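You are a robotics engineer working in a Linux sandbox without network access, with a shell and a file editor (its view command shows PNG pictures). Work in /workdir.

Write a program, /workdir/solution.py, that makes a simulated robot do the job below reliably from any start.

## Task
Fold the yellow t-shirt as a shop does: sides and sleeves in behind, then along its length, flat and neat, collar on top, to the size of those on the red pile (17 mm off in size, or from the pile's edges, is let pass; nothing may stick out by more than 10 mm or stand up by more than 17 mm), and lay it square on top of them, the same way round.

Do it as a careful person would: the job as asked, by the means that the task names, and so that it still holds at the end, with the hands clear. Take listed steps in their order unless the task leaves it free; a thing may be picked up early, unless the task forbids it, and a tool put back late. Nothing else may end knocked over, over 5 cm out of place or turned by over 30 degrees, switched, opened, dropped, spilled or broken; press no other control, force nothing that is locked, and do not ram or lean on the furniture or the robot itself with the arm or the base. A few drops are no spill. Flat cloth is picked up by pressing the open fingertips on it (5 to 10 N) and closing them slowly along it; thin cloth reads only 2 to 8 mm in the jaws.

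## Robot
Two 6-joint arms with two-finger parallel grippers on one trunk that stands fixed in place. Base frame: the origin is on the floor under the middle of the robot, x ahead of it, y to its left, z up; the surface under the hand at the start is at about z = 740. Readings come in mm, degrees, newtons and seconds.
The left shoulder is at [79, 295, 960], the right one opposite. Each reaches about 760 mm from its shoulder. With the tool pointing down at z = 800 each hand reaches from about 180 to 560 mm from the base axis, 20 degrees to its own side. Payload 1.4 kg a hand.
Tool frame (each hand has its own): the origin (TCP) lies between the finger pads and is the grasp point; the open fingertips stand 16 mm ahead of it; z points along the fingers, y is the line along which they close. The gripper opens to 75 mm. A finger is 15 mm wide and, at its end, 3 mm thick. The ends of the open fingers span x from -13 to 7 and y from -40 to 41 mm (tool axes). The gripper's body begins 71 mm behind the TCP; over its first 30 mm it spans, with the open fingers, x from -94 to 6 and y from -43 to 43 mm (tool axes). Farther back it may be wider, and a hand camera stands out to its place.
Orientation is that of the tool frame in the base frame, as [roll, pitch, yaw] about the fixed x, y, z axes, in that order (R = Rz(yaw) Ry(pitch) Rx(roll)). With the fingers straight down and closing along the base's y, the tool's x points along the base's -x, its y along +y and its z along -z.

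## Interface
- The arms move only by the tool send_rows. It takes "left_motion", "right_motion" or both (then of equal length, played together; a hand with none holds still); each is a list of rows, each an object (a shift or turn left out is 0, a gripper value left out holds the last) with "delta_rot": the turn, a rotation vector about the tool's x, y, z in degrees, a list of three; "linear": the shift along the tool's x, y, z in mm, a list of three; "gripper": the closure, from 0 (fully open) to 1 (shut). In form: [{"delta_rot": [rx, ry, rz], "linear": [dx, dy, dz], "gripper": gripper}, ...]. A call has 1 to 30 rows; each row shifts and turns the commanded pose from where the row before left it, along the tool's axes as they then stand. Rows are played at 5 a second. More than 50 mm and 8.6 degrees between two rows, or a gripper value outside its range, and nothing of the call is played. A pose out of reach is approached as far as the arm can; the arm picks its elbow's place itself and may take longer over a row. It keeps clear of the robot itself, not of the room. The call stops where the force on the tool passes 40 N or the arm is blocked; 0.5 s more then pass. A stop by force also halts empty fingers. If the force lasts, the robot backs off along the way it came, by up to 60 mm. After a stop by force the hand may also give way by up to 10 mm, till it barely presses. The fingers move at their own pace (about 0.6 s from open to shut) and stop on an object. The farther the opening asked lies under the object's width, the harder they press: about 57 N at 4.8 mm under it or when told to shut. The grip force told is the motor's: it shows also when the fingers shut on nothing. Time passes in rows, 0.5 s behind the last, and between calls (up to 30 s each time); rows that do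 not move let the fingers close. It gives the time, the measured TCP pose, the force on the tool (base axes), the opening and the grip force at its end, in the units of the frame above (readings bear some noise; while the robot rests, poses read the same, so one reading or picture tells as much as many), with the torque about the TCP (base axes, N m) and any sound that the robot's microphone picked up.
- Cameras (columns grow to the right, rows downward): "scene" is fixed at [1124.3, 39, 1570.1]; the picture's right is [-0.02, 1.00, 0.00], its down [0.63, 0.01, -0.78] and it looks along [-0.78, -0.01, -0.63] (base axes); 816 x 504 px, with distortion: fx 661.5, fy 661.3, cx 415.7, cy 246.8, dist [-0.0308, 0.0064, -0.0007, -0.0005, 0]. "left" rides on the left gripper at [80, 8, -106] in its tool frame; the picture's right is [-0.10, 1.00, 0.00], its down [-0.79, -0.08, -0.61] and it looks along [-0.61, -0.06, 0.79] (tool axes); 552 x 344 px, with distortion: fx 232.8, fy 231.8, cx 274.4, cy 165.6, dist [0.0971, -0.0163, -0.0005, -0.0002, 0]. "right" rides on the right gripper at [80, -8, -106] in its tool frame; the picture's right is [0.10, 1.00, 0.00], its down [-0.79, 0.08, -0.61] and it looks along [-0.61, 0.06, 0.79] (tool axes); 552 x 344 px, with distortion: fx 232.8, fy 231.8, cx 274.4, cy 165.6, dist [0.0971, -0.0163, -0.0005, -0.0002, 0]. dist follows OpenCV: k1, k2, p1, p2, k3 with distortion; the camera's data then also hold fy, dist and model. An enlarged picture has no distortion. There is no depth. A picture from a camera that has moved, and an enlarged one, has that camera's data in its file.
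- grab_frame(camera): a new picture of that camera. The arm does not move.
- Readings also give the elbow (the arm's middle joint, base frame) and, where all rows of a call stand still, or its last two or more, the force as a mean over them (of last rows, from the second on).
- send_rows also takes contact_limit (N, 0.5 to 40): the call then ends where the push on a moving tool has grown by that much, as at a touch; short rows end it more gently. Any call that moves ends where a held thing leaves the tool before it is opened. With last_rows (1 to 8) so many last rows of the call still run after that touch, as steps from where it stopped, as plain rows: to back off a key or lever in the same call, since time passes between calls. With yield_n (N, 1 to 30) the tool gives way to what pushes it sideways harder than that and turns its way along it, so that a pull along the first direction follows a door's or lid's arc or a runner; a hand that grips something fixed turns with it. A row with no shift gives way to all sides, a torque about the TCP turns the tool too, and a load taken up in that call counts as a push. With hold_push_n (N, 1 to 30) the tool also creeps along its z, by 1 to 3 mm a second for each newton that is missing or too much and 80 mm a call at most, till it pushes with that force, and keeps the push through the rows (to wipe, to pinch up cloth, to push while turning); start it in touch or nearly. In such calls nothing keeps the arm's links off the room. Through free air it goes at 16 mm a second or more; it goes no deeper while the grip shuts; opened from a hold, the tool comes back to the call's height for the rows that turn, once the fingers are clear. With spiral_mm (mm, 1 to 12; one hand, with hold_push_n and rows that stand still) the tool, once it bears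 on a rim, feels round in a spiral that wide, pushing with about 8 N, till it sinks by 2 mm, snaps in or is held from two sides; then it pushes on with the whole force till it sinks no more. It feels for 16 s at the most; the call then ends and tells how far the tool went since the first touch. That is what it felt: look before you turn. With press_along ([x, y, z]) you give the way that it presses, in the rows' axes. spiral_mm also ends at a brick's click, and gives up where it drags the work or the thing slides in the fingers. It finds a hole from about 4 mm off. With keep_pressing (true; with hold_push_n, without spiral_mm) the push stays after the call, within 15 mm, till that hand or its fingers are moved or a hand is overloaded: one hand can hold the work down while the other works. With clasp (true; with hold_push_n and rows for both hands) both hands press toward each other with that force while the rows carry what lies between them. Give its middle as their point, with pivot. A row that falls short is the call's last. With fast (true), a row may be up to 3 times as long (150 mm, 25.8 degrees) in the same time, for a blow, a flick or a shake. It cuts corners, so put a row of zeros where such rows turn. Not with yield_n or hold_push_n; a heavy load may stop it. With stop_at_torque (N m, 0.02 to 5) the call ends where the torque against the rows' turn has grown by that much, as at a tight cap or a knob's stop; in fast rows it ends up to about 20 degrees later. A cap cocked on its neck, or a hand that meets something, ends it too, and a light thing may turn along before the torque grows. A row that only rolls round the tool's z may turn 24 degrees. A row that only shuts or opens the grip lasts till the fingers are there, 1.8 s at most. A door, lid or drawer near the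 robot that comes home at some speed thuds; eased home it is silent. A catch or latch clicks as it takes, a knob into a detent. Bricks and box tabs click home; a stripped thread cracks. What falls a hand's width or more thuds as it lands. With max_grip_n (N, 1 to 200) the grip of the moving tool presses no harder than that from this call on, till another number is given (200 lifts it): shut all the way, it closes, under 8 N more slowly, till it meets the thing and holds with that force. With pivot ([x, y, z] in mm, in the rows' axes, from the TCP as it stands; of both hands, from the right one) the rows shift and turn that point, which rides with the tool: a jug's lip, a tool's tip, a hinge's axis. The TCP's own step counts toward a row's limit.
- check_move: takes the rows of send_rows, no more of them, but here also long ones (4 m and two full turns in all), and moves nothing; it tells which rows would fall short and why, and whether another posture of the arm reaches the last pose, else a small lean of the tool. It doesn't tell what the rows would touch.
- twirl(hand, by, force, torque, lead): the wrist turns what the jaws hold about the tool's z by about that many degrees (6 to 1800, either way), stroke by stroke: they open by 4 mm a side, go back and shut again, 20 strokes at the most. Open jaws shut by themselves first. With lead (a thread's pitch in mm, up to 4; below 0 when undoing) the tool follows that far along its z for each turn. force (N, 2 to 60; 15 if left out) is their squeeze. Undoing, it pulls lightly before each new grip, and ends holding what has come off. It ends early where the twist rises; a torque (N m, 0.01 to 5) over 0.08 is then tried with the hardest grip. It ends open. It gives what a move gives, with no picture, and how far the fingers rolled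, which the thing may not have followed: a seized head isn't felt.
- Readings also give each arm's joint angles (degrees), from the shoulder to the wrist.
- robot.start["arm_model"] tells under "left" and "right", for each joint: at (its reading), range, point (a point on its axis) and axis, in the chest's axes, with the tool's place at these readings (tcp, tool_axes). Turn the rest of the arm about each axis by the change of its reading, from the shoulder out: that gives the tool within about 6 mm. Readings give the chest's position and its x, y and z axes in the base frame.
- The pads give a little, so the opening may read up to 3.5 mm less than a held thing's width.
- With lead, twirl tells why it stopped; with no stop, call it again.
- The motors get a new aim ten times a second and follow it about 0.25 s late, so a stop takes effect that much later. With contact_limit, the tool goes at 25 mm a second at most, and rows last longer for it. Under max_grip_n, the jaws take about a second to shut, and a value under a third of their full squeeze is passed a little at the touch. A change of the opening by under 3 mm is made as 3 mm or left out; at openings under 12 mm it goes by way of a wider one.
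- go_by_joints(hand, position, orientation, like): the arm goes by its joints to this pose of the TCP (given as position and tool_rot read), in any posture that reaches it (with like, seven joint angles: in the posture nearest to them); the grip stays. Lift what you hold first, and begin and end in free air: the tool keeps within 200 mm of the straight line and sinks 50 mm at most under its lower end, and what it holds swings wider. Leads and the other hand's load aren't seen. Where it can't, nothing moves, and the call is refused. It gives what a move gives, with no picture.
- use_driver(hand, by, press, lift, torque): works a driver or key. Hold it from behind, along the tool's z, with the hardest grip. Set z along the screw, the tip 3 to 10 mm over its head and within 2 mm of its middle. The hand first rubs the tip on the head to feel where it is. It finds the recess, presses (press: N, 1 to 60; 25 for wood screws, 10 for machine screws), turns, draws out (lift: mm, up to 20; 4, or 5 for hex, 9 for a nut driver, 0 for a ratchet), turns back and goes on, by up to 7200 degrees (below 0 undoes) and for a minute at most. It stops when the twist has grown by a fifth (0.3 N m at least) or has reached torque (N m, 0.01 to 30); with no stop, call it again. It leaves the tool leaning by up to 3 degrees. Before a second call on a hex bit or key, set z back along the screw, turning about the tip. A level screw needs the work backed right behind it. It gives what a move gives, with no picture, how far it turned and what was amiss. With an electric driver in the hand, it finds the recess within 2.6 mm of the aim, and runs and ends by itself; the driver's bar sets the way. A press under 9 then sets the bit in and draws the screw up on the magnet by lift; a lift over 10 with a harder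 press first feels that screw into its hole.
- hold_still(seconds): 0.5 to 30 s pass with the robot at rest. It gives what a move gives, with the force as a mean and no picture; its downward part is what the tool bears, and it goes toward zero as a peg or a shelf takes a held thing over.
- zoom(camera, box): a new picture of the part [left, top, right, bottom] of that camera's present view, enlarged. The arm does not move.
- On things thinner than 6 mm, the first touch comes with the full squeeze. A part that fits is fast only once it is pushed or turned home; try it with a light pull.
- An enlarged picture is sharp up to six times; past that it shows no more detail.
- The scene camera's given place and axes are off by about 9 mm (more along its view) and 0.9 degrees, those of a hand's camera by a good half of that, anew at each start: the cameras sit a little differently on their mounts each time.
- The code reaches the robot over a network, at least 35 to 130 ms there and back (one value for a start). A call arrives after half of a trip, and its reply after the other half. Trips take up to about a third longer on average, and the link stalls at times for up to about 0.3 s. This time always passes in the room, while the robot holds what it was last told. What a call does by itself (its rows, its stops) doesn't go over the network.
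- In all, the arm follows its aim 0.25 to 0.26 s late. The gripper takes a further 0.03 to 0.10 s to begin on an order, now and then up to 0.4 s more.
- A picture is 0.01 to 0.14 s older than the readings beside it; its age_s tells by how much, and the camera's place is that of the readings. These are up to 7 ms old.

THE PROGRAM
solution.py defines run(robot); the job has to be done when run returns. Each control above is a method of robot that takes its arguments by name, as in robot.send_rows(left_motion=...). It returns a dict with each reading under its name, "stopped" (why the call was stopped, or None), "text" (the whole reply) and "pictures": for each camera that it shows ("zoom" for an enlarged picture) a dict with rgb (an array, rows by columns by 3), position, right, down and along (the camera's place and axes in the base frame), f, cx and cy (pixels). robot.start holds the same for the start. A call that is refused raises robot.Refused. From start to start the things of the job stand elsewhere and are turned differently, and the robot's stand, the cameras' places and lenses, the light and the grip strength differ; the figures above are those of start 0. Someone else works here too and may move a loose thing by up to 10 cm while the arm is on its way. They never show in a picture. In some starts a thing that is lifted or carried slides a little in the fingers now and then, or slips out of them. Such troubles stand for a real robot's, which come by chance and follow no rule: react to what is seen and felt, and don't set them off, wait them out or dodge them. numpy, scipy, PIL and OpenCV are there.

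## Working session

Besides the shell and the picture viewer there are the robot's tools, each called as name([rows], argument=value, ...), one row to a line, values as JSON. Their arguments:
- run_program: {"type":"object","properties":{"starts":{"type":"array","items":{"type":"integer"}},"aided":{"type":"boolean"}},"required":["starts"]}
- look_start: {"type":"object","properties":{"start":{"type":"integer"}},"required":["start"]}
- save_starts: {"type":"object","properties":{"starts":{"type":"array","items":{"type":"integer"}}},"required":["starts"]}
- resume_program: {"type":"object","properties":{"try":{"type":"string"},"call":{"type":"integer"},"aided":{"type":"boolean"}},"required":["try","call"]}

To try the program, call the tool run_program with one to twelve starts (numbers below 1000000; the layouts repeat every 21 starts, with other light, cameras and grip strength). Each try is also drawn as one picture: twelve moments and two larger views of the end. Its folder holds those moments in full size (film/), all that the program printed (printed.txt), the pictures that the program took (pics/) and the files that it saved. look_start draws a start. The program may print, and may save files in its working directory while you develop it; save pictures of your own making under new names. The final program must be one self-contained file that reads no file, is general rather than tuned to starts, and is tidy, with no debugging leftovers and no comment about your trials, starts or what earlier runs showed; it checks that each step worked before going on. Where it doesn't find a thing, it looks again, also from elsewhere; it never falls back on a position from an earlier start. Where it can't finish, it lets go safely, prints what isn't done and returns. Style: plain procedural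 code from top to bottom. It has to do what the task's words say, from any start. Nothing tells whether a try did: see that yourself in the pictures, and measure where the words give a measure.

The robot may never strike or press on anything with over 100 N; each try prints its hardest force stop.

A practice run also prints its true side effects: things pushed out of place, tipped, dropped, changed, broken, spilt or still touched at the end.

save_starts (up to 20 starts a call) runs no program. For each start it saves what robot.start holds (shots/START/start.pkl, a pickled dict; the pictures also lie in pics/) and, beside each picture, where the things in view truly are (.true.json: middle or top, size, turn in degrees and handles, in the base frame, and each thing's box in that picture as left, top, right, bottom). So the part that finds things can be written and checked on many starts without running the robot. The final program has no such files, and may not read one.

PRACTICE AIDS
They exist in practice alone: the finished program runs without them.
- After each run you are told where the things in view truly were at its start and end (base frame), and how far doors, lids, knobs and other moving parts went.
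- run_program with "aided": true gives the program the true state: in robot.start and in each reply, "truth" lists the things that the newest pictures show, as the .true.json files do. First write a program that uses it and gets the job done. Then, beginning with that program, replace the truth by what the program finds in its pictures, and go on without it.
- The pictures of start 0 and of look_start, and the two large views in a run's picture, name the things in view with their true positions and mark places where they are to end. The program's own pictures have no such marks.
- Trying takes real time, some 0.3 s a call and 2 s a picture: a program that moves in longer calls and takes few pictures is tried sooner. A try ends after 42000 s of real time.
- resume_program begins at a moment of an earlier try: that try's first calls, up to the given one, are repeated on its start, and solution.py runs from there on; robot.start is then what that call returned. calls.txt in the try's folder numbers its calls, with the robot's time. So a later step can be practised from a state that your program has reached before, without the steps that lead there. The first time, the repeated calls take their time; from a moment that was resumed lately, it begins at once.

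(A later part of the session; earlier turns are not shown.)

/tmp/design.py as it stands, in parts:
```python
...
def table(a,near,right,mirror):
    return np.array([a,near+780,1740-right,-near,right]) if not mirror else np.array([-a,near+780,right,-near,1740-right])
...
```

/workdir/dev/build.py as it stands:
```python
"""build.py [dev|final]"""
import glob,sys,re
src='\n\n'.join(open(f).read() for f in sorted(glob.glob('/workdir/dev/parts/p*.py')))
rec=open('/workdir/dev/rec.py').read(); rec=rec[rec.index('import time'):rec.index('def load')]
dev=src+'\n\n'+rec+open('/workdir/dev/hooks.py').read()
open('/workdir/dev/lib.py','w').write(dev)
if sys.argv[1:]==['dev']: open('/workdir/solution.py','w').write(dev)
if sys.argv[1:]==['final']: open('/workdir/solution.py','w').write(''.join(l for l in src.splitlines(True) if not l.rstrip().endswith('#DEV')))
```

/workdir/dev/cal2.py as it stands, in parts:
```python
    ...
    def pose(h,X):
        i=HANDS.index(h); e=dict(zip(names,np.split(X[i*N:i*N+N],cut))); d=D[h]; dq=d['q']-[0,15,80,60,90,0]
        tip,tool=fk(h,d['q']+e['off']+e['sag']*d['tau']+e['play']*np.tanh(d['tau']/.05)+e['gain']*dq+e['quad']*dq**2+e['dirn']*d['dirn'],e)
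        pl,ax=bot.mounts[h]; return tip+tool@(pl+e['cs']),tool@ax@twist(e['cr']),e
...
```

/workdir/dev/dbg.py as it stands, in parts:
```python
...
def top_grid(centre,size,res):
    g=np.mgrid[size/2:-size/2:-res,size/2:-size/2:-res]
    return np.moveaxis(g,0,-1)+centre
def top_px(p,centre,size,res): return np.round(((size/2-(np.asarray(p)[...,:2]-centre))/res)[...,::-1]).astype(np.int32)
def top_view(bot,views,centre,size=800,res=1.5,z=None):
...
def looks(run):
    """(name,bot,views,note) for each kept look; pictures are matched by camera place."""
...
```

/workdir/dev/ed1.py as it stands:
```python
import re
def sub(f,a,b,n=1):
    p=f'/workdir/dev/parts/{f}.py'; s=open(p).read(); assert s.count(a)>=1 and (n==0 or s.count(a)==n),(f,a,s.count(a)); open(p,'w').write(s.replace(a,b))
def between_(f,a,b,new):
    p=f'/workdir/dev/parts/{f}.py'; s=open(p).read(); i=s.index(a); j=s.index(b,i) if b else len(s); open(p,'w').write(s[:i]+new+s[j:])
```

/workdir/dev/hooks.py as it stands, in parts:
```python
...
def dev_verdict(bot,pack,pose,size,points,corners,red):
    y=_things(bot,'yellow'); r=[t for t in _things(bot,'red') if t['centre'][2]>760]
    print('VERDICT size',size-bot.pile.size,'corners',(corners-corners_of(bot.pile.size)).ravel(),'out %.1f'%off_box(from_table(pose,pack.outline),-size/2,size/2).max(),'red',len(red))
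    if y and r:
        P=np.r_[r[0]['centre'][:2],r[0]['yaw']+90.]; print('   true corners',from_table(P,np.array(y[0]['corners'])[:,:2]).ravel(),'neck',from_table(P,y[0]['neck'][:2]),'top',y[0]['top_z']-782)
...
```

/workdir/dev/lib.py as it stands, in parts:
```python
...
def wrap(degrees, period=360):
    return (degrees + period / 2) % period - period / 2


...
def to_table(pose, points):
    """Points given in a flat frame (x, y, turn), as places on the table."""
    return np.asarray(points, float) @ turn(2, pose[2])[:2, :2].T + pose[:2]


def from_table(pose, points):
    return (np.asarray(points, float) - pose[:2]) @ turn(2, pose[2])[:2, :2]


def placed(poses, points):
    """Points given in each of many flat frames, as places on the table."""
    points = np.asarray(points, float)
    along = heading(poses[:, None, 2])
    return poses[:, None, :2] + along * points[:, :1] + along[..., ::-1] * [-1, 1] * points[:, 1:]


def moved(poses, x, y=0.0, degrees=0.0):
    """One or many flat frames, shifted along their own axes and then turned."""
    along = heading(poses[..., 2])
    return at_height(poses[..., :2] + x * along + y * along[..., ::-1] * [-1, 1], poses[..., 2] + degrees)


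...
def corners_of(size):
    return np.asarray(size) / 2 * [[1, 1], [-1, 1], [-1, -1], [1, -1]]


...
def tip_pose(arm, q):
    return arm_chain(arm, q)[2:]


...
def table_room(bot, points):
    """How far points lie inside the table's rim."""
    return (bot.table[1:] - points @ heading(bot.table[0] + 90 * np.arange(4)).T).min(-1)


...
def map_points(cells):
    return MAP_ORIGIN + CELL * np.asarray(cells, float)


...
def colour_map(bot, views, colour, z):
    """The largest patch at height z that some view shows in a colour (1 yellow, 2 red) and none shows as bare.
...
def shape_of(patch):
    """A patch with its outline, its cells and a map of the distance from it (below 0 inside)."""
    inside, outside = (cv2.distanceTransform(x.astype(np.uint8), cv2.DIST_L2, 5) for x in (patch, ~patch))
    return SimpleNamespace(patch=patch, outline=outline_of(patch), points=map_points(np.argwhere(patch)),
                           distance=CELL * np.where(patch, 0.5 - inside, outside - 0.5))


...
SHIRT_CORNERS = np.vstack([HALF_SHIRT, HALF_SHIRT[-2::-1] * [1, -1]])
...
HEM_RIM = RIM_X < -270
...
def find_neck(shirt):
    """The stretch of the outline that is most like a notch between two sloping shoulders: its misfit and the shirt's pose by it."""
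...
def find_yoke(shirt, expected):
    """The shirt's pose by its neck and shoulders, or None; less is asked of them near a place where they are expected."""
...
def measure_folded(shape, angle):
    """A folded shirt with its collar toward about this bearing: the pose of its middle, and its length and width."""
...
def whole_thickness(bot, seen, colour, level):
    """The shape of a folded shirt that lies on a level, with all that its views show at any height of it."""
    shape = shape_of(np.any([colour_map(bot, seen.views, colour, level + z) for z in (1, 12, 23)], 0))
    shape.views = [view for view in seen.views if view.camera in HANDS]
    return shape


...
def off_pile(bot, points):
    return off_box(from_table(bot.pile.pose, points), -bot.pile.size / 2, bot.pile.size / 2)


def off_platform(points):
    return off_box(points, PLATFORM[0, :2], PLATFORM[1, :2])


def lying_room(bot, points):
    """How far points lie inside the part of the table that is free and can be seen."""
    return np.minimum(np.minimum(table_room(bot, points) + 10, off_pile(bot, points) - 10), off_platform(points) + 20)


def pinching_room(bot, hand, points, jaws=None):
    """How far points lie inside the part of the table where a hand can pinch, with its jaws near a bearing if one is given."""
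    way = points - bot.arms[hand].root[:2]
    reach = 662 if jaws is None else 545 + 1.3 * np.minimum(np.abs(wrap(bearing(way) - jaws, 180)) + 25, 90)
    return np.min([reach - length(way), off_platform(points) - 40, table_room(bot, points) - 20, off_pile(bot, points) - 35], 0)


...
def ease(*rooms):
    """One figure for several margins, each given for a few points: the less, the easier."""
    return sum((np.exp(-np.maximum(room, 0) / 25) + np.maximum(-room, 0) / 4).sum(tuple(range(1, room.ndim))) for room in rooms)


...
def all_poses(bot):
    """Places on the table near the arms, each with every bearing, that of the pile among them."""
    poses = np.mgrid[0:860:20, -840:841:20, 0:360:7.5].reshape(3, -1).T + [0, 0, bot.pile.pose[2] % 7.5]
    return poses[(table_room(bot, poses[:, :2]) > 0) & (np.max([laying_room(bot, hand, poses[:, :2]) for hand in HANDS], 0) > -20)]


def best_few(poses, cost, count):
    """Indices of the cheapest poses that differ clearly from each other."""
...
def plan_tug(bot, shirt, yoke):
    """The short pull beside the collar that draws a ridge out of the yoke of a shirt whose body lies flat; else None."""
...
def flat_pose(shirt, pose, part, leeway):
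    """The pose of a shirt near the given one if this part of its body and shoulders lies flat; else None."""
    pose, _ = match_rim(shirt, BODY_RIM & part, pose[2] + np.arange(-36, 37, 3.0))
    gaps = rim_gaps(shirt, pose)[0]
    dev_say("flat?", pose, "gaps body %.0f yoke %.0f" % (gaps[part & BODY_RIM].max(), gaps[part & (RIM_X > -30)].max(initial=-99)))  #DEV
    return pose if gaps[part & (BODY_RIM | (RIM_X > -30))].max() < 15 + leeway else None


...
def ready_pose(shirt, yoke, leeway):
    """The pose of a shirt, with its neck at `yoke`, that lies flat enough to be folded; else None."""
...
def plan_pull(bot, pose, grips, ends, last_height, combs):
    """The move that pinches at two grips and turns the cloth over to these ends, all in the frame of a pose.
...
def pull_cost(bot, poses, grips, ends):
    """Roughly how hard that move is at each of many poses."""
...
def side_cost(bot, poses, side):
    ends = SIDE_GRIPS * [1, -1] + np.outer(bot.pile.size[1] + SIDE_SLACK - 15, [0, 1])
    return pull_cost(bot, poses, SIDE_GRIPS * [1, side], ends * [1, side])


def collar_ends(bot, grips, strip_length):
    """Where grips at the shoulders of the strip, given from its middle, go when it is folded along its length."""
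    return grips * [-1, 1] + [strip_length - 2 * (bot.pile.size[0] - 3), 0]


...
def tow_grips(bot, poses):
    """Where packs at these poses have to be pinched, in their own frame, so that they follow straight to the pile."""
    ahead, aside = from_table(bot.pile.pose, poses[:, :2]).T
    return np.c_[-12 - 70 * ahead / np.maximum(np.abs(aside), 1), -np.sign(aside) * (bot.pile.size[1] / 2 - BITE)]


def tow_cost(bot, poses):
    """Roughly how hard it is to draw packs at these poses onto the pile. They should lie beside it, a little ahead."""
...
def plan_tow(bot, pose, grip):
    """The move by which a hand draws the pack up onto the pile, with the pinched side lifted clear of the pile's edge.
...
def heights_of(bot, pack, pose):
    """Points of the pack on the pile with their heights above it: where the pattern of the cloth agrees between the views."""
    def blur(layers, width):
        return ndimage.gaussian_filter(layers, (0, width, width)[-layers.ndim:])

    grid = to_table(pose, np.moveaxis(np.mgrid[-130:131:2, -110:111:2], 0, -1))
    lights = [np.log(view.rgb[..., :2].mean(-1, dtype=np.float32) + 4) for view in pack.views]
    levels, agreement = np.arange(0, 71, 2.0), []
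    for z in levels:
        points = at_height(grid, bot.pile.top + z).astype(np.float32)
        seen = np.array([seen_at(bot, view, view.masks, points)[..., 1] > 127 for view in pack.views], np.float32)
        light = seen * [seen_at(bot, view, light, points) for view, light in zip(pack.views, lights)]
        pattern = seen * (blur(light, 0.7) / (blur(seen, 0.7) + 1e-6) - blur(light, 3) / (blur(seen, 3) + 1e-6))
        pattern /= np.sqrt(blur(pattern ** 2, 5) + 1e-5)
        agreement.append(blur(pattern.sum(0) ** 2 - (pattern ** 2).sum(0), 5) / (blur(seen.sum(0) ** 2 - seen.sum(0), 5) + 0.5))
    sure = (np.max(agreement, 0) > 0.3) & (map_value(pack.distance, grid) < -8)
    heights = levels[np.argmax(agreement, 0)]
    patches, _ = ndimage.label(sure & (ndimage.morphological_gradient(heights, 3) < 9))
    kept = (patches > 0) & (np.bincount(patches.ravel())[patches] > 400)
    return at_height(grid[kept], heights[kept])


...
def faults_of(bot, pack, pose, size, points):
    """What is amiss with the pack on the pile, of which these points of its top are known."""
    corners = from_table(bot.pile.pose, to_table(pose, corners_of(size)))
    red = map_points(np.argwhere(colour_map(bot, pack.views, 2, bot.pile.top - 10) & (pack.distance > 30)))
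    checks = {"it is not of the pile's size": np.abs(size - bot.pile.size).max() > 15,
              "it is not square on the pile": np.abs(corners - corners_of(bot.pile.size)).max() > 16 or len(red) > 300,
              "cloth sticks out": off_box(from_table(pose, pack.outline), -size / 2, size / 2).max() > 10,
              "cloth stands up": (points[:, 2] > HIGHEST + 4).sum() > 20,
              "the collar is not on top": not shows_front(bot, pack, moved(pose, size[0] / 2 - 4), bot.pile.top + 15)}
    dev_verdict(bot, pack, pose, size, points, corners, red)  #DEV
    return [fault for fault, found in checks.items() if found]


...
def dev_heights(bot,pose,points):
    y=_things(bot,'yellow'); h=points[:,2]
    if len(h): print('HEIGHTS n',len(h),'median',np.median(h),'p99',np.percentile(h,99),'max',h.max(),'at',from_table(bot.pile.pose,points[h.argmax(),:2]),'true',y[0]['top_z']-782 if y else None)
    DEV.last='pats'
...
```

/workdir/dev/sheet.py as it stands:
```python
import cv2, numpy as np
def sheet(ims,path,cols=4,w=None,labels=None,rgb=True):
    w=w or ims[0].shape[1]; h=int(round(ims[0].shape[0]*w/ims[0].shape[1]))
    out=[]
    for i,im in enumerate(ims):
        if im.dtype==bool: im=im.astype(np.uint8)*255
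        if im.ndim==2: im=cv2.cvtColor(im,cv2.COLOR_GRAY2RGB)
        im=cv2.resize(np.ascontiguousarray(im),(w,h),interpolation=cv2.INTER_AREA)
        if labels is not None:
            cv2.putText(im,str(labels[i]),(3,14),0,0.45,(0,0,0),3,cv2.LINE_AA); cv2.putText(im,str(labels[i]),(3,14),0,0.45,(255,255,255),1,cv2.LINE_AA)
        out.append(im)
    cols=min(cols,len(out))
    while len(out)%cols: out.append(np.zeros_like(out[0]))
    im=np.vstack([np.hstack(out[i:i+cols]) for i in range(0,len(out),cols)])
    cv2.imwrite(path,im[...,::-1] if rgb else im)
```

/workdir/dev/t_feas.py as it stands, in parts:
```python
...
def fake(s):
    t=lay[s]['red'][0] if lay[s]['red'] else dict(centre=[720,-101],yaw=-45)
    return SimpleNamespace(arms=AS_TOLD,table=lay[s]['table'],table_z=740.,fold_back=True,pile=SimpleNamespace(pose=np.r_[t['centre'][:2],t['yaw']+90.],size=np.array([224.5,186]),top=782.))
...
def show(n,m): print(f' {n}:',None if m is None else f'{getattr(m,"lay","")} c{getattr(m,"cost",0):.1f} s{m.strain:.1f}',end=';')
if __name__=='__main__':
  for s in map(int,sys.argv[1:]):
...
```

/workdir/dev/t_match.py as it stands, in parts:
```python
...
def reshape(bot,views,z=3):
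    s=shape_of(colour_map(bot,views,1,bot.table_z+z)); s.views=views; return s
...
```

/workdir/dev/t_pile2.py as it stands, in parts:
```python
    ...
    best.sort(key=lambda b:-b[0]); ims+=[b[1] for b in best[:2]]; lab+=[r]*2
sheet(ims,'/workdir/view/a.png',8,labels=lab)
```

```bash
cd /workdir/dev; cat > t_ws.py <<'E'
from t_feas import *
def draw(s,polys=(),res=3.):
    bot=fake(s); c=np.array([400.,200*np.sign(bot.table[0])*(abs(bot.table[0])>20)]); P=top_grid(c,1500,res); F=P.reshape(-1,2); im=np.full(F.shape[:1]+(3,),60,'u1')
    im[table_room(bot,F)>0]=(150,170,150)
    L,R=(pinching_room(bot,h,F)>0 for h in HANDS); im[L]=(150,150,230); im[R]=(230,180,150); im[L&R]=(240,240,240)
    im[off_pile(bot,F)<0]=(200,30,30); im[off_platform(F)<0]//=2
    im=im.reshape(P.shape[:2]+(3,)).copy()
    for h in HANDS: cv2.circle(im,tuple(top_px(bot.arms[h].root,c,1500,res).tolist()),5,(0,0,0),-1)
    cv2.arrowedLine(im,*[tuple(p.tolist()) for p in top_px(to_table(bot.pile.pose,[[0,0],[90,0]]),c,1500,res)],(0,0,0),2)
    for p in polys: cv2.polylines(im,[top_px(p,c,1500,res)],True,(200,160,0),2)
    cv2.putText(im,str(s),(5,25),0,1,(255,255,255),2)
    return im
if __name__=='__main__':
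    ims=[draw(s,[to_table(np.array([1000.,700,0]),SHIRT_CORNERS)]) for s in map(int,sys.argv[1:])]
    cv2.imwrite('/workdir/view/a.png',np.vstack([np.hstack(ims[i:i+3]) for i in range(0,len(ims),3)])[...,::-1])
E
./py t_ws.py 14 16 17 0 19 2
```

```text
(no output)
```

View /workdir/view/a.png

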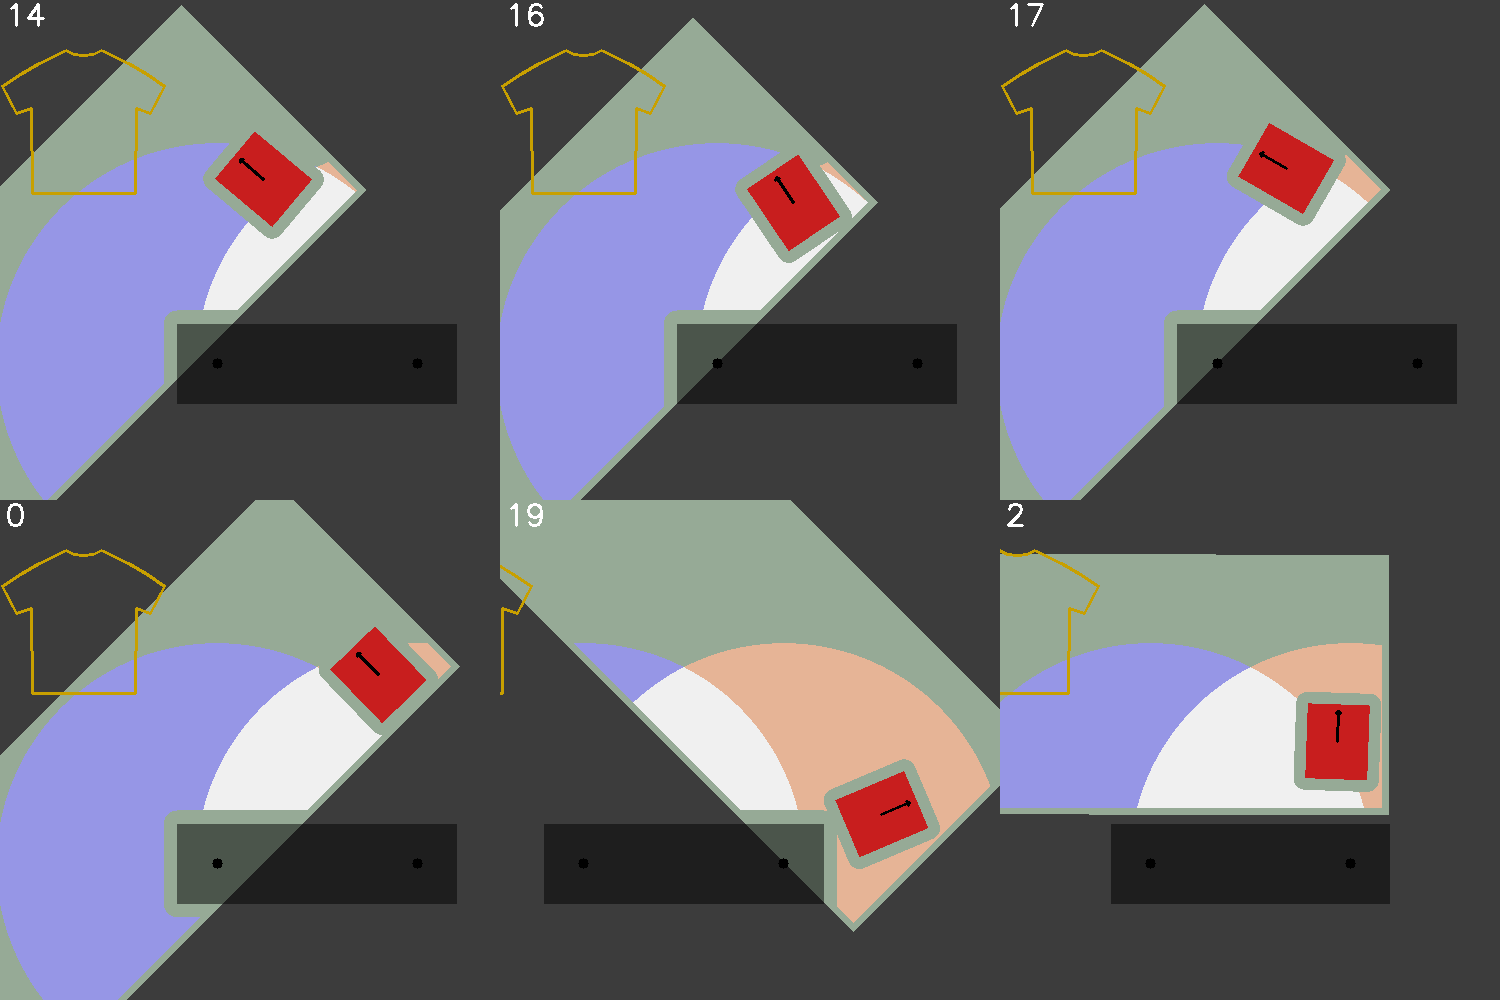

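```bash
cd /workdir/dev; cat > t_hard.py <<'E'
from t_feas import *
for s in map(int,sys.argv[1:]):
    bot=fake(s); P=all_poses(bot); P=moved(P,215); print('layout',s)
    for side,folded in ((1,0),(-1,0),(1,-1),(-1,1)):
        rim=LYING_RIM.copy(); 
        if folded: rim[:,1]=folded*np.minimum(folded*rim[:,1],93)
        rooms=lying_room(bot,placed(P,rim)).min(1); ok=rooms>-60; Q=P[ok]; c=side_cost(bot,Q,side)+ease(rooms[ok])
        ends = SIDE_GRIPS * [1, -1] + np.outer(bot.pile.size[1] + SIDE_SLACK - 15, [0, 1])
        out=[]
        for lo in range(0,360,30):
            m=np.flatnonzero((Q[:,2]%360>=lo)&(Q[:,2]%360<lo+30))
            if len(m):
                i=m[c[m].argmin()]
                if c[i]<14: out.append(f"{Q[i]} c{c[i]:.1f} r{rooms[ok][i]:.0f} s{plan_pull(bot,Q[i],SIDE_GRIPS*[1,side],ends*[1,side],22,[(25,8),(25,-3)]).strain:.1f}")
        print(' side',side,'folded',folded,*out,sep=' | ')
    Q=all_poses(bot); rooms=lying_room(bot,placed(Q,corners_of([430,186]))).min(1); Q=Q[rooms>-60]; rooms=rooms[rooms>-60]; E=collar_ends(bot,SHOULDER_GRIPS,430); c=pull_cost(bot,Q,SHOULDER_GRIPS,E)+ease(rooms)
    print(' length',*[f"{Q[i]} c{c[i]:.1f} r{rooms[i]:.0f} s{plan_pull(bot,Q[i],SHOULDER_GRIPS,E,28,[(28,-6)]*2).strain:.1f}" for i in best_few(Q,c,4)],sep=' | ')
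    Q=all_poses(bot); c=tow_cost(bot,Q)+ease(lying_room(bot,placed(Q,corners_of(bot.pile.size))))
    print(' tow',*[f"{Q[i]} c{c[i]:.1f} s{plan_tow(bot,Q[i],tow_grips(bot,Q[i][None])[0]).strain:.1f}" for i in best_few(Q,c,2)],sep=' | ')
E
./py t_hard.py 14 16 17
```

```text
layout 14
 side | 1 | folded | 0 | [595.5 601.3  57.5] c8.0 r-16 s3.9 | [409.4 714.8  87.5] c1.0 r25 s2.2 | [313.5 709.9 102.5] c0.6 r41 s1.2 | [116.7 716.1 125. ] c2.2 r10 s3.6 | [224.5 178.7 237.5] c9.6 r-28 s0.8 | [249.1 185.1 245. ] c10.7 r-16 s103.1
 side | -1 | folded | 0 | [535.5 621.3  57.5] c1.2 r14 s0.9 | [490.9 634.9  65. ] c1.3 r9 s0.8 | [404.5  38.7 237.5] c10.4 r-12 s0.8 | [410.6 185.2 267.5] c7.3 r-15 s107.5 | [473.5 198.  290. ] c4.2 r-6 s2.4 | [503.3 223.9 305. ] c4.9 r-2 s1.3
 side | 1 | folded | -1 | [595.5 541.3  57.5] c1.3 r18 s3.6 | [429.4 694.8  87.5] c0.5 r46 s1.0 | [381.3 694.2  95. ] c0.4 r48 s1.1 | [116.7 716.1 125. ] c2.2 r10 s3.6 | [224.5 198.7 237.5] c6.4 r-8 s1.1 | [229.1 185.1 245. ] c9.0 r-21 s1.6
 side | -1 | folded | 1 | [515.5 641.3  57.5] c0.7 r46 s0.7 | [470.9 634.9  65. ] c0.5 r45 s0.9 | [281.3 614.2  95. ] c7.2 r-10 s1.6 | [344.5  78.7 237.5] c10.0 r-12 s2.2 | [410.6 165.2 267.5] c2.7 r5 s106.8 | [446.5 190.1 282.5] c2.4 r8 s103.7 | [503.3 223.9 305. ] c4.9 r-2 s1.3
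 length | [500.   80.  132.5] c4.0 r9 s103.3 | [480. 100. 140.] c5.6 r3 s3.7 | [460.  120.  132.5] c6.4 r12 s2.8 | [520.  220.  162.5] c11.8 r21 s108.2
 tow | [500. 420.  50.] c0.3 s0.4 | [460. 380.  50.] c0.7 s0.8
layout 16
 side | 1 | folded | 0 | [692.4 275.9  26.5] c11.8 r-18 s5.0 | [598.7 599.3  56.5] c6.3 r-4 s4.3 | [433.1 694.6  86.5] c0.6 r40 s1.2 | [385.  694.5  94. ] c0.4 r55 s1.2 | [119.8 718.2 124. ] c2.0 r13 s101.8 | [241.3 200.7 236.5] c6.5 r-10 s1.5 | [245.8 166.8 244. ] c9.6 r-29 s1.8
 side | -1 | folded | 0 | [732.4 455.9  26.5] c7.2 r-5 s2.1 | [558.7 619.3  56.5] c1.1 r32 s0.9 | [514.2 633.2  64. ] c1.1 r26 s1.5 | [265.  614.5  94. ] c9.1 r-29 s2.1 | [341.3  40.7 236.5] c8.9 r-25 s2.1 | [406.9 165.4 266.5] c3.0 r-0 s107.3 | [475.9 187.6 296.5] c1.5 r24 s1.9 | [500.2 201.8 304. ] c1.9 r27 s2.2
 side | 1 | folded | -1 | [618.7 559.3  56.5] c1.6 r9 s1.9 | [453.1 674.6  86.5] c0.4 r50 s0.9 | [405.  674.5  94. ] c0.3 r56 s0.6 | [119.8 718.2 124. ] c2.0 r13 s101.8 | [221.3 200.7 236.5] c4.9 r2 s0.9 | [225.8 166.8 244. ] c2.7 r-2 s1.1
 side | -1 | folded | 1 | [732.4 455.9  26.5] c7.2 r-5 s2.1 | [518.7 619.3  56.5] c0.6 r44 s0.6 | [428.2 643.9  71.5] c0.5 r44 s0.8 | [265.  614.5  94. ] c1.2 r24 s2.1 | [301.3  20.7 236.5] c10.8 r-30 s9.2 | [426.9 165.4 266.5] c2.4 r8 s2.7 | [475.9 187.6 296.5] c1.5 r24 s1.9 | [500.2 201.8 304. ] c1.9 r27 s2.2
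 length | [480.  160.  146.5] c5.2 r22 s2.3 | [540. 200. 154.] c5.9 r21 s3.6 | [480.  180.  176.5] c8.4 r0 s108.4 | [500.  180.  161.5] c8.4 r10 s3.8
 tow | [500. 340.  34.] c0.3 s0.4 | [540. 380.  34.] c0.6 s0.6
layout 17
 side | 1 | folded | 0 | [650.9 530.6  52.5] c1.9 r1 s1.4 | [468.1 673.2  82.5] c0.6 r33 s1.1 | [371.9 693.2  97.5] c0.4 r46 s0.6 | [332.5 586.2 120. ] c1.5 r17 s1.4 | [193.8 447.5 150. ] c3.3 r-0 s4.8 | [249.1 169.4 232.5] c2.0 r4 s0.8 | [252.5 173.8 240. ] c5.1 r-10 s1.4
 side | -1 | folded | 0 | [570.9 570.6  52.5] c0.7 r26 s0.6 | [547.5 586.2  60. ] c0.6 r38 s0.6 | [380. 555.  90.] c2.8 r1 s1.6 | [449.1  29.4 232.5] c5.1 r-8 s0.9 | [411.9 146.8 262.5] c2.3 r1 s3.5 | [482.3 181.4 292.5] c1.3 r33 s1.8 | [507.5 193.8 300. ] c1.5 r41 s1.6
 side | 1 | folded | -1 | [630.9 470.6  52.5] c0.7 r37 s2.1 | [488.1 633.2  82.5] c0.3 r53 s1.0 | [440. 655.  90.] c0.2 r61 s0.8 | [332.5 586.2 120. ] c1.5 r14 s1.4 | [193.8 447.5 150. ] c3.3 r-0 s4.8 | [229.1 149.4 232.5] c1.3 r15 s1.4 | [252.5 133.8 240. ] c1.2 r13 s0.8
 side | -1 | folded | 1 | [550.9 570.6  52.5] c0.4 r45 s0.5 | [462.3 578.6  67.5] c0.2 r52 s0.5 | [320. 595.  90.] c0.8 r31 s0.9 | [329.1  29.4 232.5] c3.1 r1 s2.0 | [431.9 106.8 262.5] c1.0 r18 s1.1 | [475.6 152.3 285. ] c0.9 r35 s1.2 | [507.5 193.8 300. ] c1.5 r41 s1.6
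 length | [480.   40.  127.5] c4.3 r1 s2.5 | [500.  60. 135.] c5.2 r19 s105.2 | [520.  100.  142.5] c7.2 r10 s107.4 | [460.  20. 135.] c9.3 r0 s2.6
 tow | [480. 320.  60.] c0.5 s0.8 | [500. 380.  60.] c0.9 s1.1
```

```bash
cd /workdir/dev; cat > t_verd.py <<'E'
from dbg import *
import lib
ims=[]
for run in sys.argv[1:]:
  for what,bot,views,k in looks(run):
    y=[t for t in k['truth'] if 'yellow' in t['name']]
    if not y or off_pile(bot,np.array(y[0]['centre'][:2]))>-30: continue
    bot.robot=SimpleNamespace(truth=k['truth'],note=lambda *a,**k:0); bot.pile.size=np.array([224.5,186]); t=time.time()
    pack=whole_thickness(bot,SimpleNamespace(views=views),1,bot.pile.top); pose,size=measure_folded(pack,bot.pile.pose[2])
    pts=heights_of(bot,pack,pose); print(run,k['n'],what,len(pack.views),from_table(bot.pile.pose,pose[:2]),'%.1f'%wrap(pose[2]-bot.pile.pose[2]),size,'%.0fs'%(time.time()-t),end=' '); dev_heights(bot,pose,pts)
    lib.shows_front=lambda *a:True
    print('    ',faults_of(bot,pack,pose,size,pts))
    c=pose[:2]; im=top_view(bot,pack.views,c,300,1.,bot.pile.top+22); h=np.zeros_like(im)
    for p,z in zip(top_px(pts,c,300,1.),pts[:,2]): cv2.circle(h,tuple(p.tolist()),1,cv2.applyColorMap(np.uint8([[z*4]]),cv2.COLORMAP_JET)[0,0,::-1].tolist(),-1)
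    cv2.polylines(h,[top_px(pack.outline,c,300,1.)],True,(255,255,255)); cv2.putText(im,f"{run[:3]} {k['n']} {what} {y[0]['top_z']-782:.0f}",(3,12),0,.45,(0,0,0))
    ims.append(np.vstack([im,h]))
while len(ims)%6: ims.append(ims[0]*0)
cv2.imwrite('/workdir/view/a.png',np.vstack([np.hstack(ims[i:i+6]) for i in range(0,len(ims),6)])[...,::-1])
E
./py t_verd.py 025_start2 026_start2 027_start2 028_start2
```

```text
025_start2 33 tow 4 [ 61.3 -25. ] 10.6 [241.  170.5] 1s HEIGHTS n 3771 median 34.0 p99 46.0 max 46.0 at [ 38.7 -13. ] true 48.0
VERDICT size [ 16.5 -15.5] corners [ 51.9 -12.1  39.4 -56.3  70.7 -37.9  83.1   6.3] out 10.1 red 2490
     ["it is not of the pile's size", 'it is not square on the pile', 'cloth sticks out', 'cloth stands up']
025_start2 46 draw 4 [21.1 -1.7] -0.7 [212.5 182. ] 1s HEIGHTS n 4756 median 36.0 p99 50.0 max 52.0 at [-15.7 -61.2] true 52.0
VERDICT size [-12.  -4.] corners [16.3 -5.1 28.3 -2.3 25.9  1.7 13.9 -1.1] out 11.4 red 542
   true corners [109.7 -77.5 125.7  80.  -33.7  66.8 -73.2 -71.3] neck [125.4  -1.3] top 52.0
     ['it is not square on the pile', 'cloth sticks out', 'cloth stands up']
026_start2 36 tow 6 [13.5  2.4] -0.1 [232.4 188. ] 1s HEIGHTS n 7830 median 24.0 p99 46.0 max 46.0 at [ 55.4 -57.6] true 38.0
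VERDICT size [7.9 2. ] corners [17.6  3.3  9.6  3.5  9.4  1.5 17.3  1.3] out 6.4 red 483
   true corners [ -97.2  -81.4   99.   -85.6  104.3  107.7 -104.3   92.4] neck [116.6  14.1] top 38.0
     ['it is not square on the pile', 'cloth stands up']
027_start2 47 tow 6 [18.4  0.1] -1.9 [222.8 186.7] 1s HEIGHTS n 6841 median 24.0 p99 36.0 max 38.0 at [-58.2 -79.4] true 40.0
VERDICT size [-1.7  0.7] corners [20.6 -3.3 22.4  4.1 16.3  3.5 14.4 -3.8] out 5.2 red 867
   true corners [108.2 -90.3 119.7  97.2 -91.4  94.9 -89.2 -82.2] neck [121.    2.2] top 40.0
     ['it is not square on the pile']
028_start2 33 tow 4 [8.7 7.2] 5.5 [230.1 191.5] 1s HEIGHTS n 8045 median 24.0 p99 38.0 max 38.0 at [  2.9 -57.6] true 40.0
VERDICT size [5.6 5.5] corners [ 1.7 20.7 -2.8 -1.5 15.7 -6.2 20.2 16. ] out 4.8 red 506
   true corners [ -96.1  -83.4  103.5  -69.4   91.9  118.3 -117.1   87. ] neck [110.2  24.9] top 40.0
     ['it is not square on the pile']
028_start2 49 pats 4 [8.9 6.7] 5.4 [231.5 192.6] 1s HEIGHTS n 8498 median 22.0 p99 34.0 max 34.0 at [39.2  5.5] true 37.0
VERDICT size [7.  6.6] corners [ 2.9 20.4 -3.1 -1.3 14.9 -7.  20.9 14.7] out 2.9 red 477
   true corners [ -97.1  -83.4  110.5  -69.2   92.   117.3 -117.1   87. ] neck [110.2  23.9] top 37.0
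     ['it is not square on the pile']
028_start2 61 draw 4 [2.4 7.3] 2.8 [232.  188.3] 1s HEIGHTS n 8173 median 20.0 p99 34.0 max 34.0 at [-104.3  -22. ] true 37.0
VERDICT size [7.5 2.3] corners [ 1.4 14.  -5.9  2.6  3.4  0.5 10.6 11.9] out 6.9 red 479
   true corners [-113.6  -71.    98.7  -74.6   88.1  114.1 -121.2   89.8] neck [102.3  22.6] top 37.0
     ['it is not square on the pile']
```

View /workdir/view/a.png

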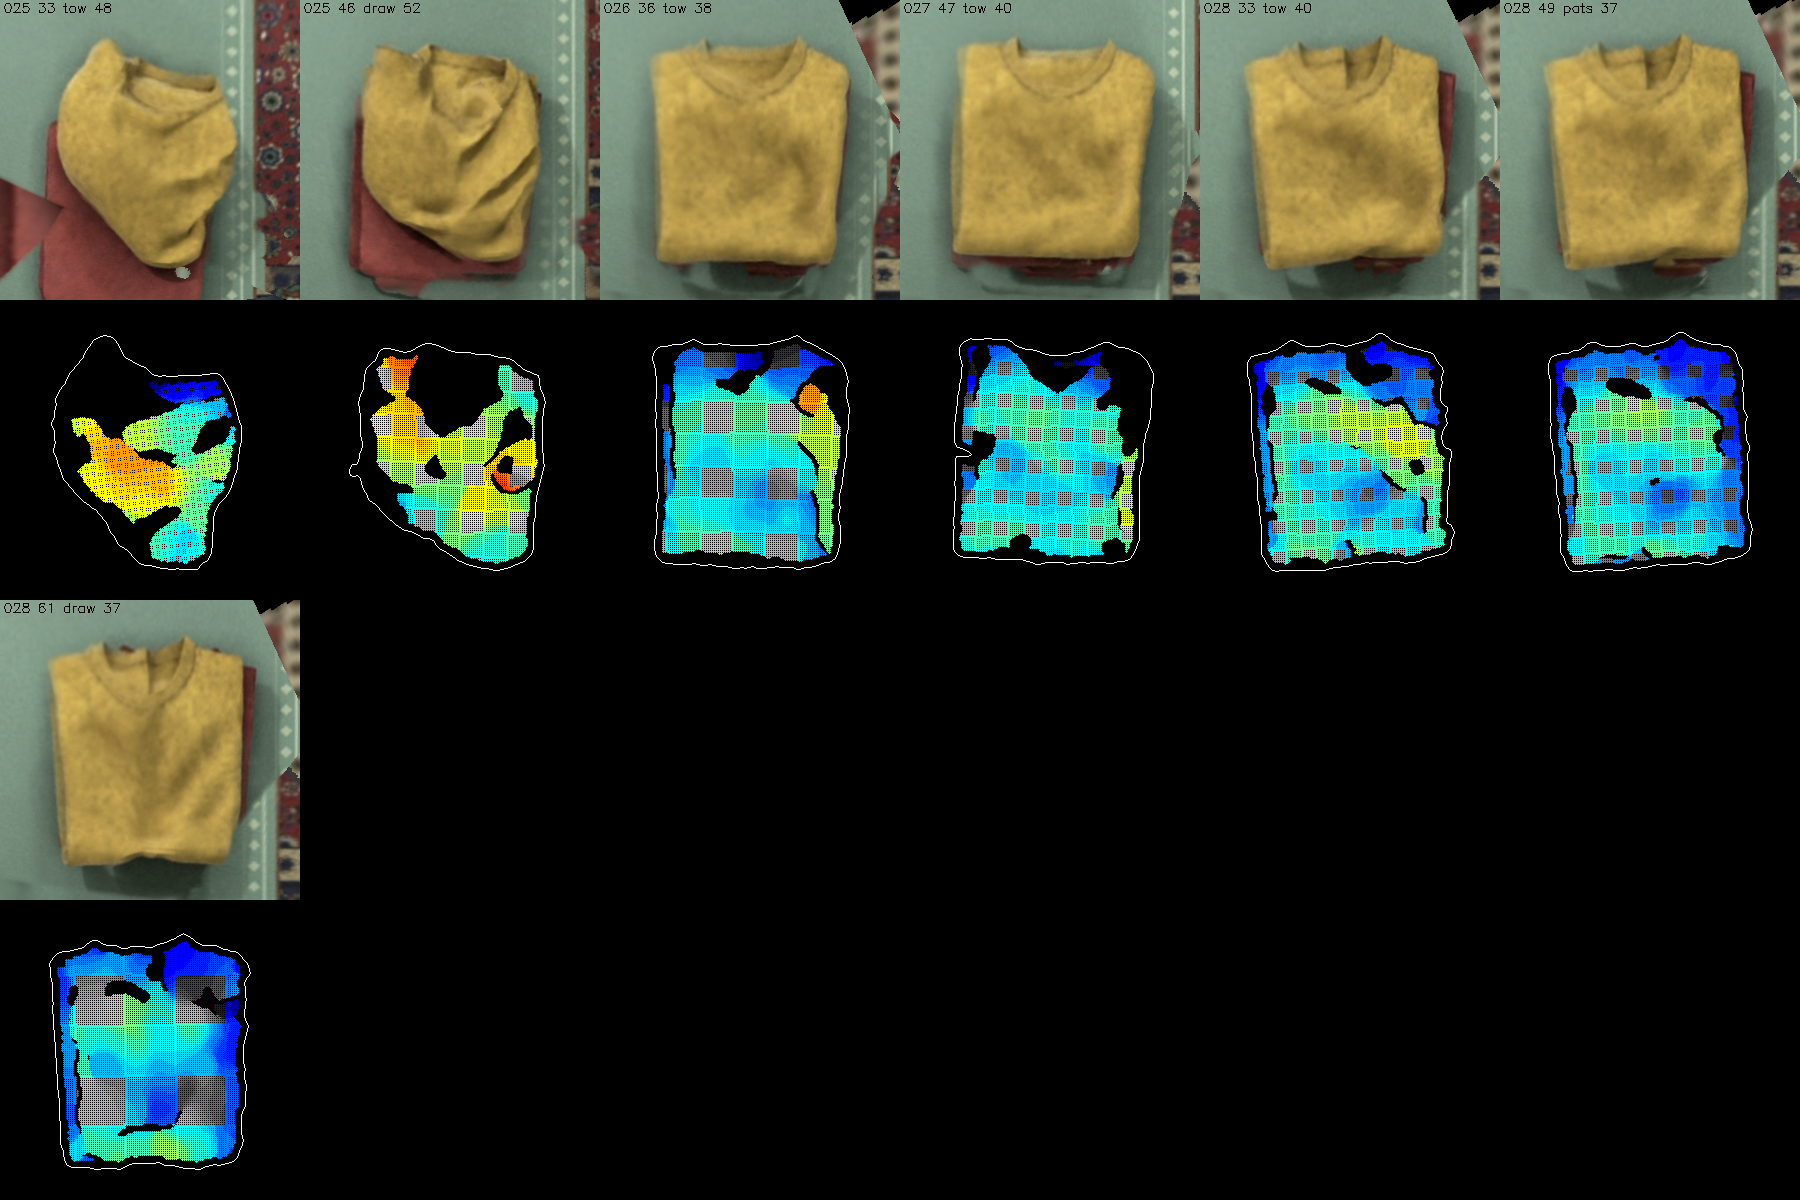

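```bash
cd /workdir/dev; python3 - <<'E'
from ed1 import *
sub('p6_pile','''    red = map_points(np.argwhere(colour_map(bot, pack.views, 2, bot.pile.top - 10) & (pack.distance > 30)))
''','''    red = np.all([colour_map(bot, pack.views, 2, z) for z in (bot.table_z + 5, bot.pile.top)], 0) & (pack.distance > 22)
''')
sub('p6_pile','or len(red) > 300','or red.sum() > 250')
sub('p6_pile','np.max(agreement, 0) > 0.3','np.max(agreement, 0) > 0.4')
E
sed -i "s/'red',len(red))/'red',red.sum())/" hooks.py; python3 build.py; ./py t_verd.py 025_start2 026_start2 027_start2 028_start2 | grep -v true\ corners
```

```text
025_start2 33 tow 4 [ 61.3 -25. ] 10.6 [241.  170.5] 1s HEIGHTS n 2793 median 32.0 p99 46.0 max 46.0 at [ 38.7 -13. ] true 48.0
VERDICT size [ 16.5 -15.5] corners [ 51.9 -12.1  39.4 -56.3  70.7 -37.9  83.1   6.3] out 10.1 red 2728
     ["it is not of the pile's size", 'it is not square on the pile', 'cloth sticks out', 'cloth stands up']
025_start2 46 draw 4 [21.1 -1.7] -0.7 [212.5 182. ] 1s HEIGHTS n 3352 median 36.0 p99 50.0 max 52.0 at [-15.7 -61.2] true 52.0
VERDICT size [-12.  -4.] corners [16.3 -5.1 28.3 -2.3 25.9  1.7 13.9 -1.1] out 11.4 red 0
     ['it is not square on the pile', 'cloth sticks out', 'cloth stands up']
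026_start2 36 tow 6 [13.5  2.4] -0.1 [232.4 188. ] 1s HEIGHTS n 7317 median 24.0 p99 36.0 max 38.0 at [ 39.4 -81.6] true 38.0
VERDICT size [7.9 2. ] corners [17.6  3.3  9.6  3.5  9.4  1.5 17.3  1.3] out 6.4 red 0
     ['it is not square on the pile']
027_start2 47 tow 6 [18.4  0.1] -1.9 [222.8 186.7] 1s HEIGHTS n 6004 median 24.0 p99 36.0 max 38.0 at [-58.2 -79.4] true 40.0
VERDICT size [-1.7  0.7] corners [20.6 -3.3 22.4  4.1 16.3  3.5 14.4 -3.8] out 5.2 red 0
     ['it is not square on the pile']
028_start2 33 tow 4 [8.7 7.2] 5.5 [230.1 191.5] 1s HEIGHTS n 6940 median 26.0 p99 38.0 max 38.0 at [  2.9 -57.6] true 40.0
VERDICT size [5.6 5.5] corners [ 1.7 20.7 -2.8 -1.5 15.7 -6.2 20.2 16. ] out 4.8 red 0
     ['it is not square on the pile']
028_start2 49 pats 4 [8.9 6.7] 5.4 [231.5 192.6] 1s HEIGHTS n 8006 median 22.0 p99 34.0 max 34.0 at [39.2  5.5] true 37.0
VERDICT size [7.  6.6] corners [ 2.9 20.4 -3.1 -1.3 14.9 -7.  20.9 14.7] out 2.9 red 0
     ['it is not square on the pile']
028_start2 61 draw 4 [2.4 7.3] 2.8 [232.  188.3] 1s HEIGHTS n 7054 median 20.0 p99 34.0 max 34.0 at [-104.3  -22. ] true 37.0
VERDICT size [7.5 2.3] corners [ 1.4 14.  -5.9  2.6  3.4  0.5 10.6 11.9] out 6.9 red 0
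     []
```

```bash
cd /workdir/dev; python3 - <<'E'
from ed1 import *
sub('p6_pile','HIGHEST + 4','HIGHEST + 2')
E
python3 build.py; cat > t_tug.py <<'E'
from dbg import *
import lib
for a in sys.argv[1:]:
    s,n=a.split('#')
    for what,bot,views,k in looks('017_start'+s):
        if k['n']!=int(n): continue
        bot.pile.size=np.array([224.5,186]); shirt=shape_of(colour_map(bot,views,1,bot.table_z+3)); print('==',a,what)
        yoke=find_yoke(shirt,None)
        if yoke is None: yoke=find_neck(shirt)[1]; print('(no yoke)')
        m=plan_tug(bot,shirt,yoke)
        if m: print({h:tip_pose(bot.arms[h],p[[0,-3]])[0] for h,p in m.paths.items()})
E
./py t_tug.py 7#125 9#113 4#149 12#187; TUG=1 ./py mock.py 2u; grep -n -A6 "neck?" /tmp/mock_2_True.txt | cut -c1-200 | sed -n 14,40p
```

```text
== 7#125 shoulders
neck? 0.84 [ 275.2  207.8 -202.5]
flat? [ 264.3  233.7 -201.8] gaps body 5 yoke -99
tug? strain 1.9 [-19.7  20. ]
{'right': array([[274. , 130. , 738.5],
       [256.6, 158.9, 749.3]]), 'left': array([[330. , 272. , 741.3],
       [310.9, 301.5, 749.3]])}
== 9#113 shoulders
neck? 0.94 [ 269.2  212.  -210.8]
flat? [ 252.2  240.7 -211.3] gaps body 8 yoke -99
tug? strain 3.2 [-29.4  15.6]
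{'right': array([[258. , 140. , 738.7],
       [233.5, 172.9, 749.5]]), 'left': array([[324. , 262. , 741.5],
       [300.6, 294.3, 749.5]])}
== 4#149 shoulders
neck? 0.75 [ 276.   222.9 -208.2]
flat? [ 281.6  254.9 -210.2] gaps body 9 yoke -99
== 12#187 shoulders
neck? 0.91 [ 286.6  207.3 -199.7]
flat? [ 282.4  229.4 -202.5] gaps body 5 yoke -99
2 up 30s T161 line:0 ends:1 shoulders@165:1 shoulders@-26:1 shoulders@-19:3 side@-19:1 SLIDE@43:1 side@43:0 SLIDE@178:4 length@-2:1 tow(167,263,0)@-1:1 pat@-1:0
20-flat? [728.3  78.7 -25.7] gaps body 1 yoke -99
21-tug? strain 118.1 [-29.7   0.1]
22-flat? [727.8  79.  -25.8] gaps body 27 yoke 27
23-shoulders at -65.08 158.60000000000002 [[ -66.2  156.8]
24- [ -68.3 -155.9]]
25-MOVE shoulders strain 3.0 cost 11.6 [680. 100. 343.] left [709.1 261.7 744.9]->[727.5 255.5 755. ] jaws [114.6 125.4] lean [44. 45.] right [573.  -19.8 743.3]->[632.5 -55.5 755. ] jaws [144.6 135.6
--
28:neck? 0.86 [724.7  86.1 -18.7]
29-flat? [724.2  83.3 -18.8] gaps body 1 yoke -99
30-flat? [724.9  83.5 -18.7] gaps body 0 yoke 0
31-sleeves [array([-123.3,  244.4]), array([-121.5, -242.6])] neck [-1.1  2.4]
32-try at [724.9  83.5 -18.7] strain 1.1 rough 2.5
33-MOVE side strain 1.1 cost 0.0  right [546.  -92.  742.4]->[614.4 110.  762. ] jaws [81.3 86. ] lean [20. 60.] left [284.   82.  741.8]->[305.7 146.  762. ] jaws [71.3 73.8] lean [15. 20.] 
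34-   got right [-25.3 -10.  -30.8] w3 left [  9.5  -2.4 -17.3] w3 
```

```bash
cd /workdir/dev; cat > t_tug2.py <<'E'
from dbg import *
import lib,glob,os,io,contextlib
from multiprocessing import Pool
def one(r):
    out=[]
    for what,bot,views,k in looks(r):
        if what!='shoulders': continue
        with contextlib.redirect_stdout(io.StringIO()):
            shirt=shape_of(colour_map(bot,views,1,bot.table_z+3)); mis,yoke=find_neck(shirt)
            if mis>2.6: continue
            pose=flat_pose(shirt,yoke,HEM_RIM,0)
            if pose is None: continue
            ready=ready_pose(shirt,yoke,0)
        off=from_table(pose,yoke[:2]); c=to_table(pose,[-200,0]); im=top_view(bot,views,c,620,2.2)
        cv2.polylines(im,[top_px(to_table(pose,SHIRT_CORNERS),c,620,2.2)],True,(255,0,0))
        M=cv2.getRotationMatrix2D((141,141),-pose[2],1); im=cv2.warpAffine(im,M,im.shape[:2])
        y=[t for t in k['truth'] if 'yellow' in t['name']][0]
        cv2.putText(im,f"{r[9:]}#{k['n']} {off[0]:.0f},{off[1]:.0f},{wrap(yoke[2]-pose[2]):.0f} {'READY' if ready is not None else ''} z{y['top_z']-740:.0f}",(3,12),0,.45,(255,255,255)); out.append((off[0],im))
    return out
with Pool(2) as p: ims=sum(p.map(one,[os.path.basename(r) for r in sorted(glob.glob('/workdir/runs/017_*'))]),[])
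ims=[i for _,i in sorted(ims,key=lambda x:x[0])]; print(len(ims))
while len(ims)%7: ims.append(ims[0]*0)
cv2.imwrite('/workdir/view/a.png',np.vstack([np.hstack(ims[i:i+7]) for i in range(0,len(ims),7)])[...,::-1])
E
./py t_tug2.py
```

```text
23
```

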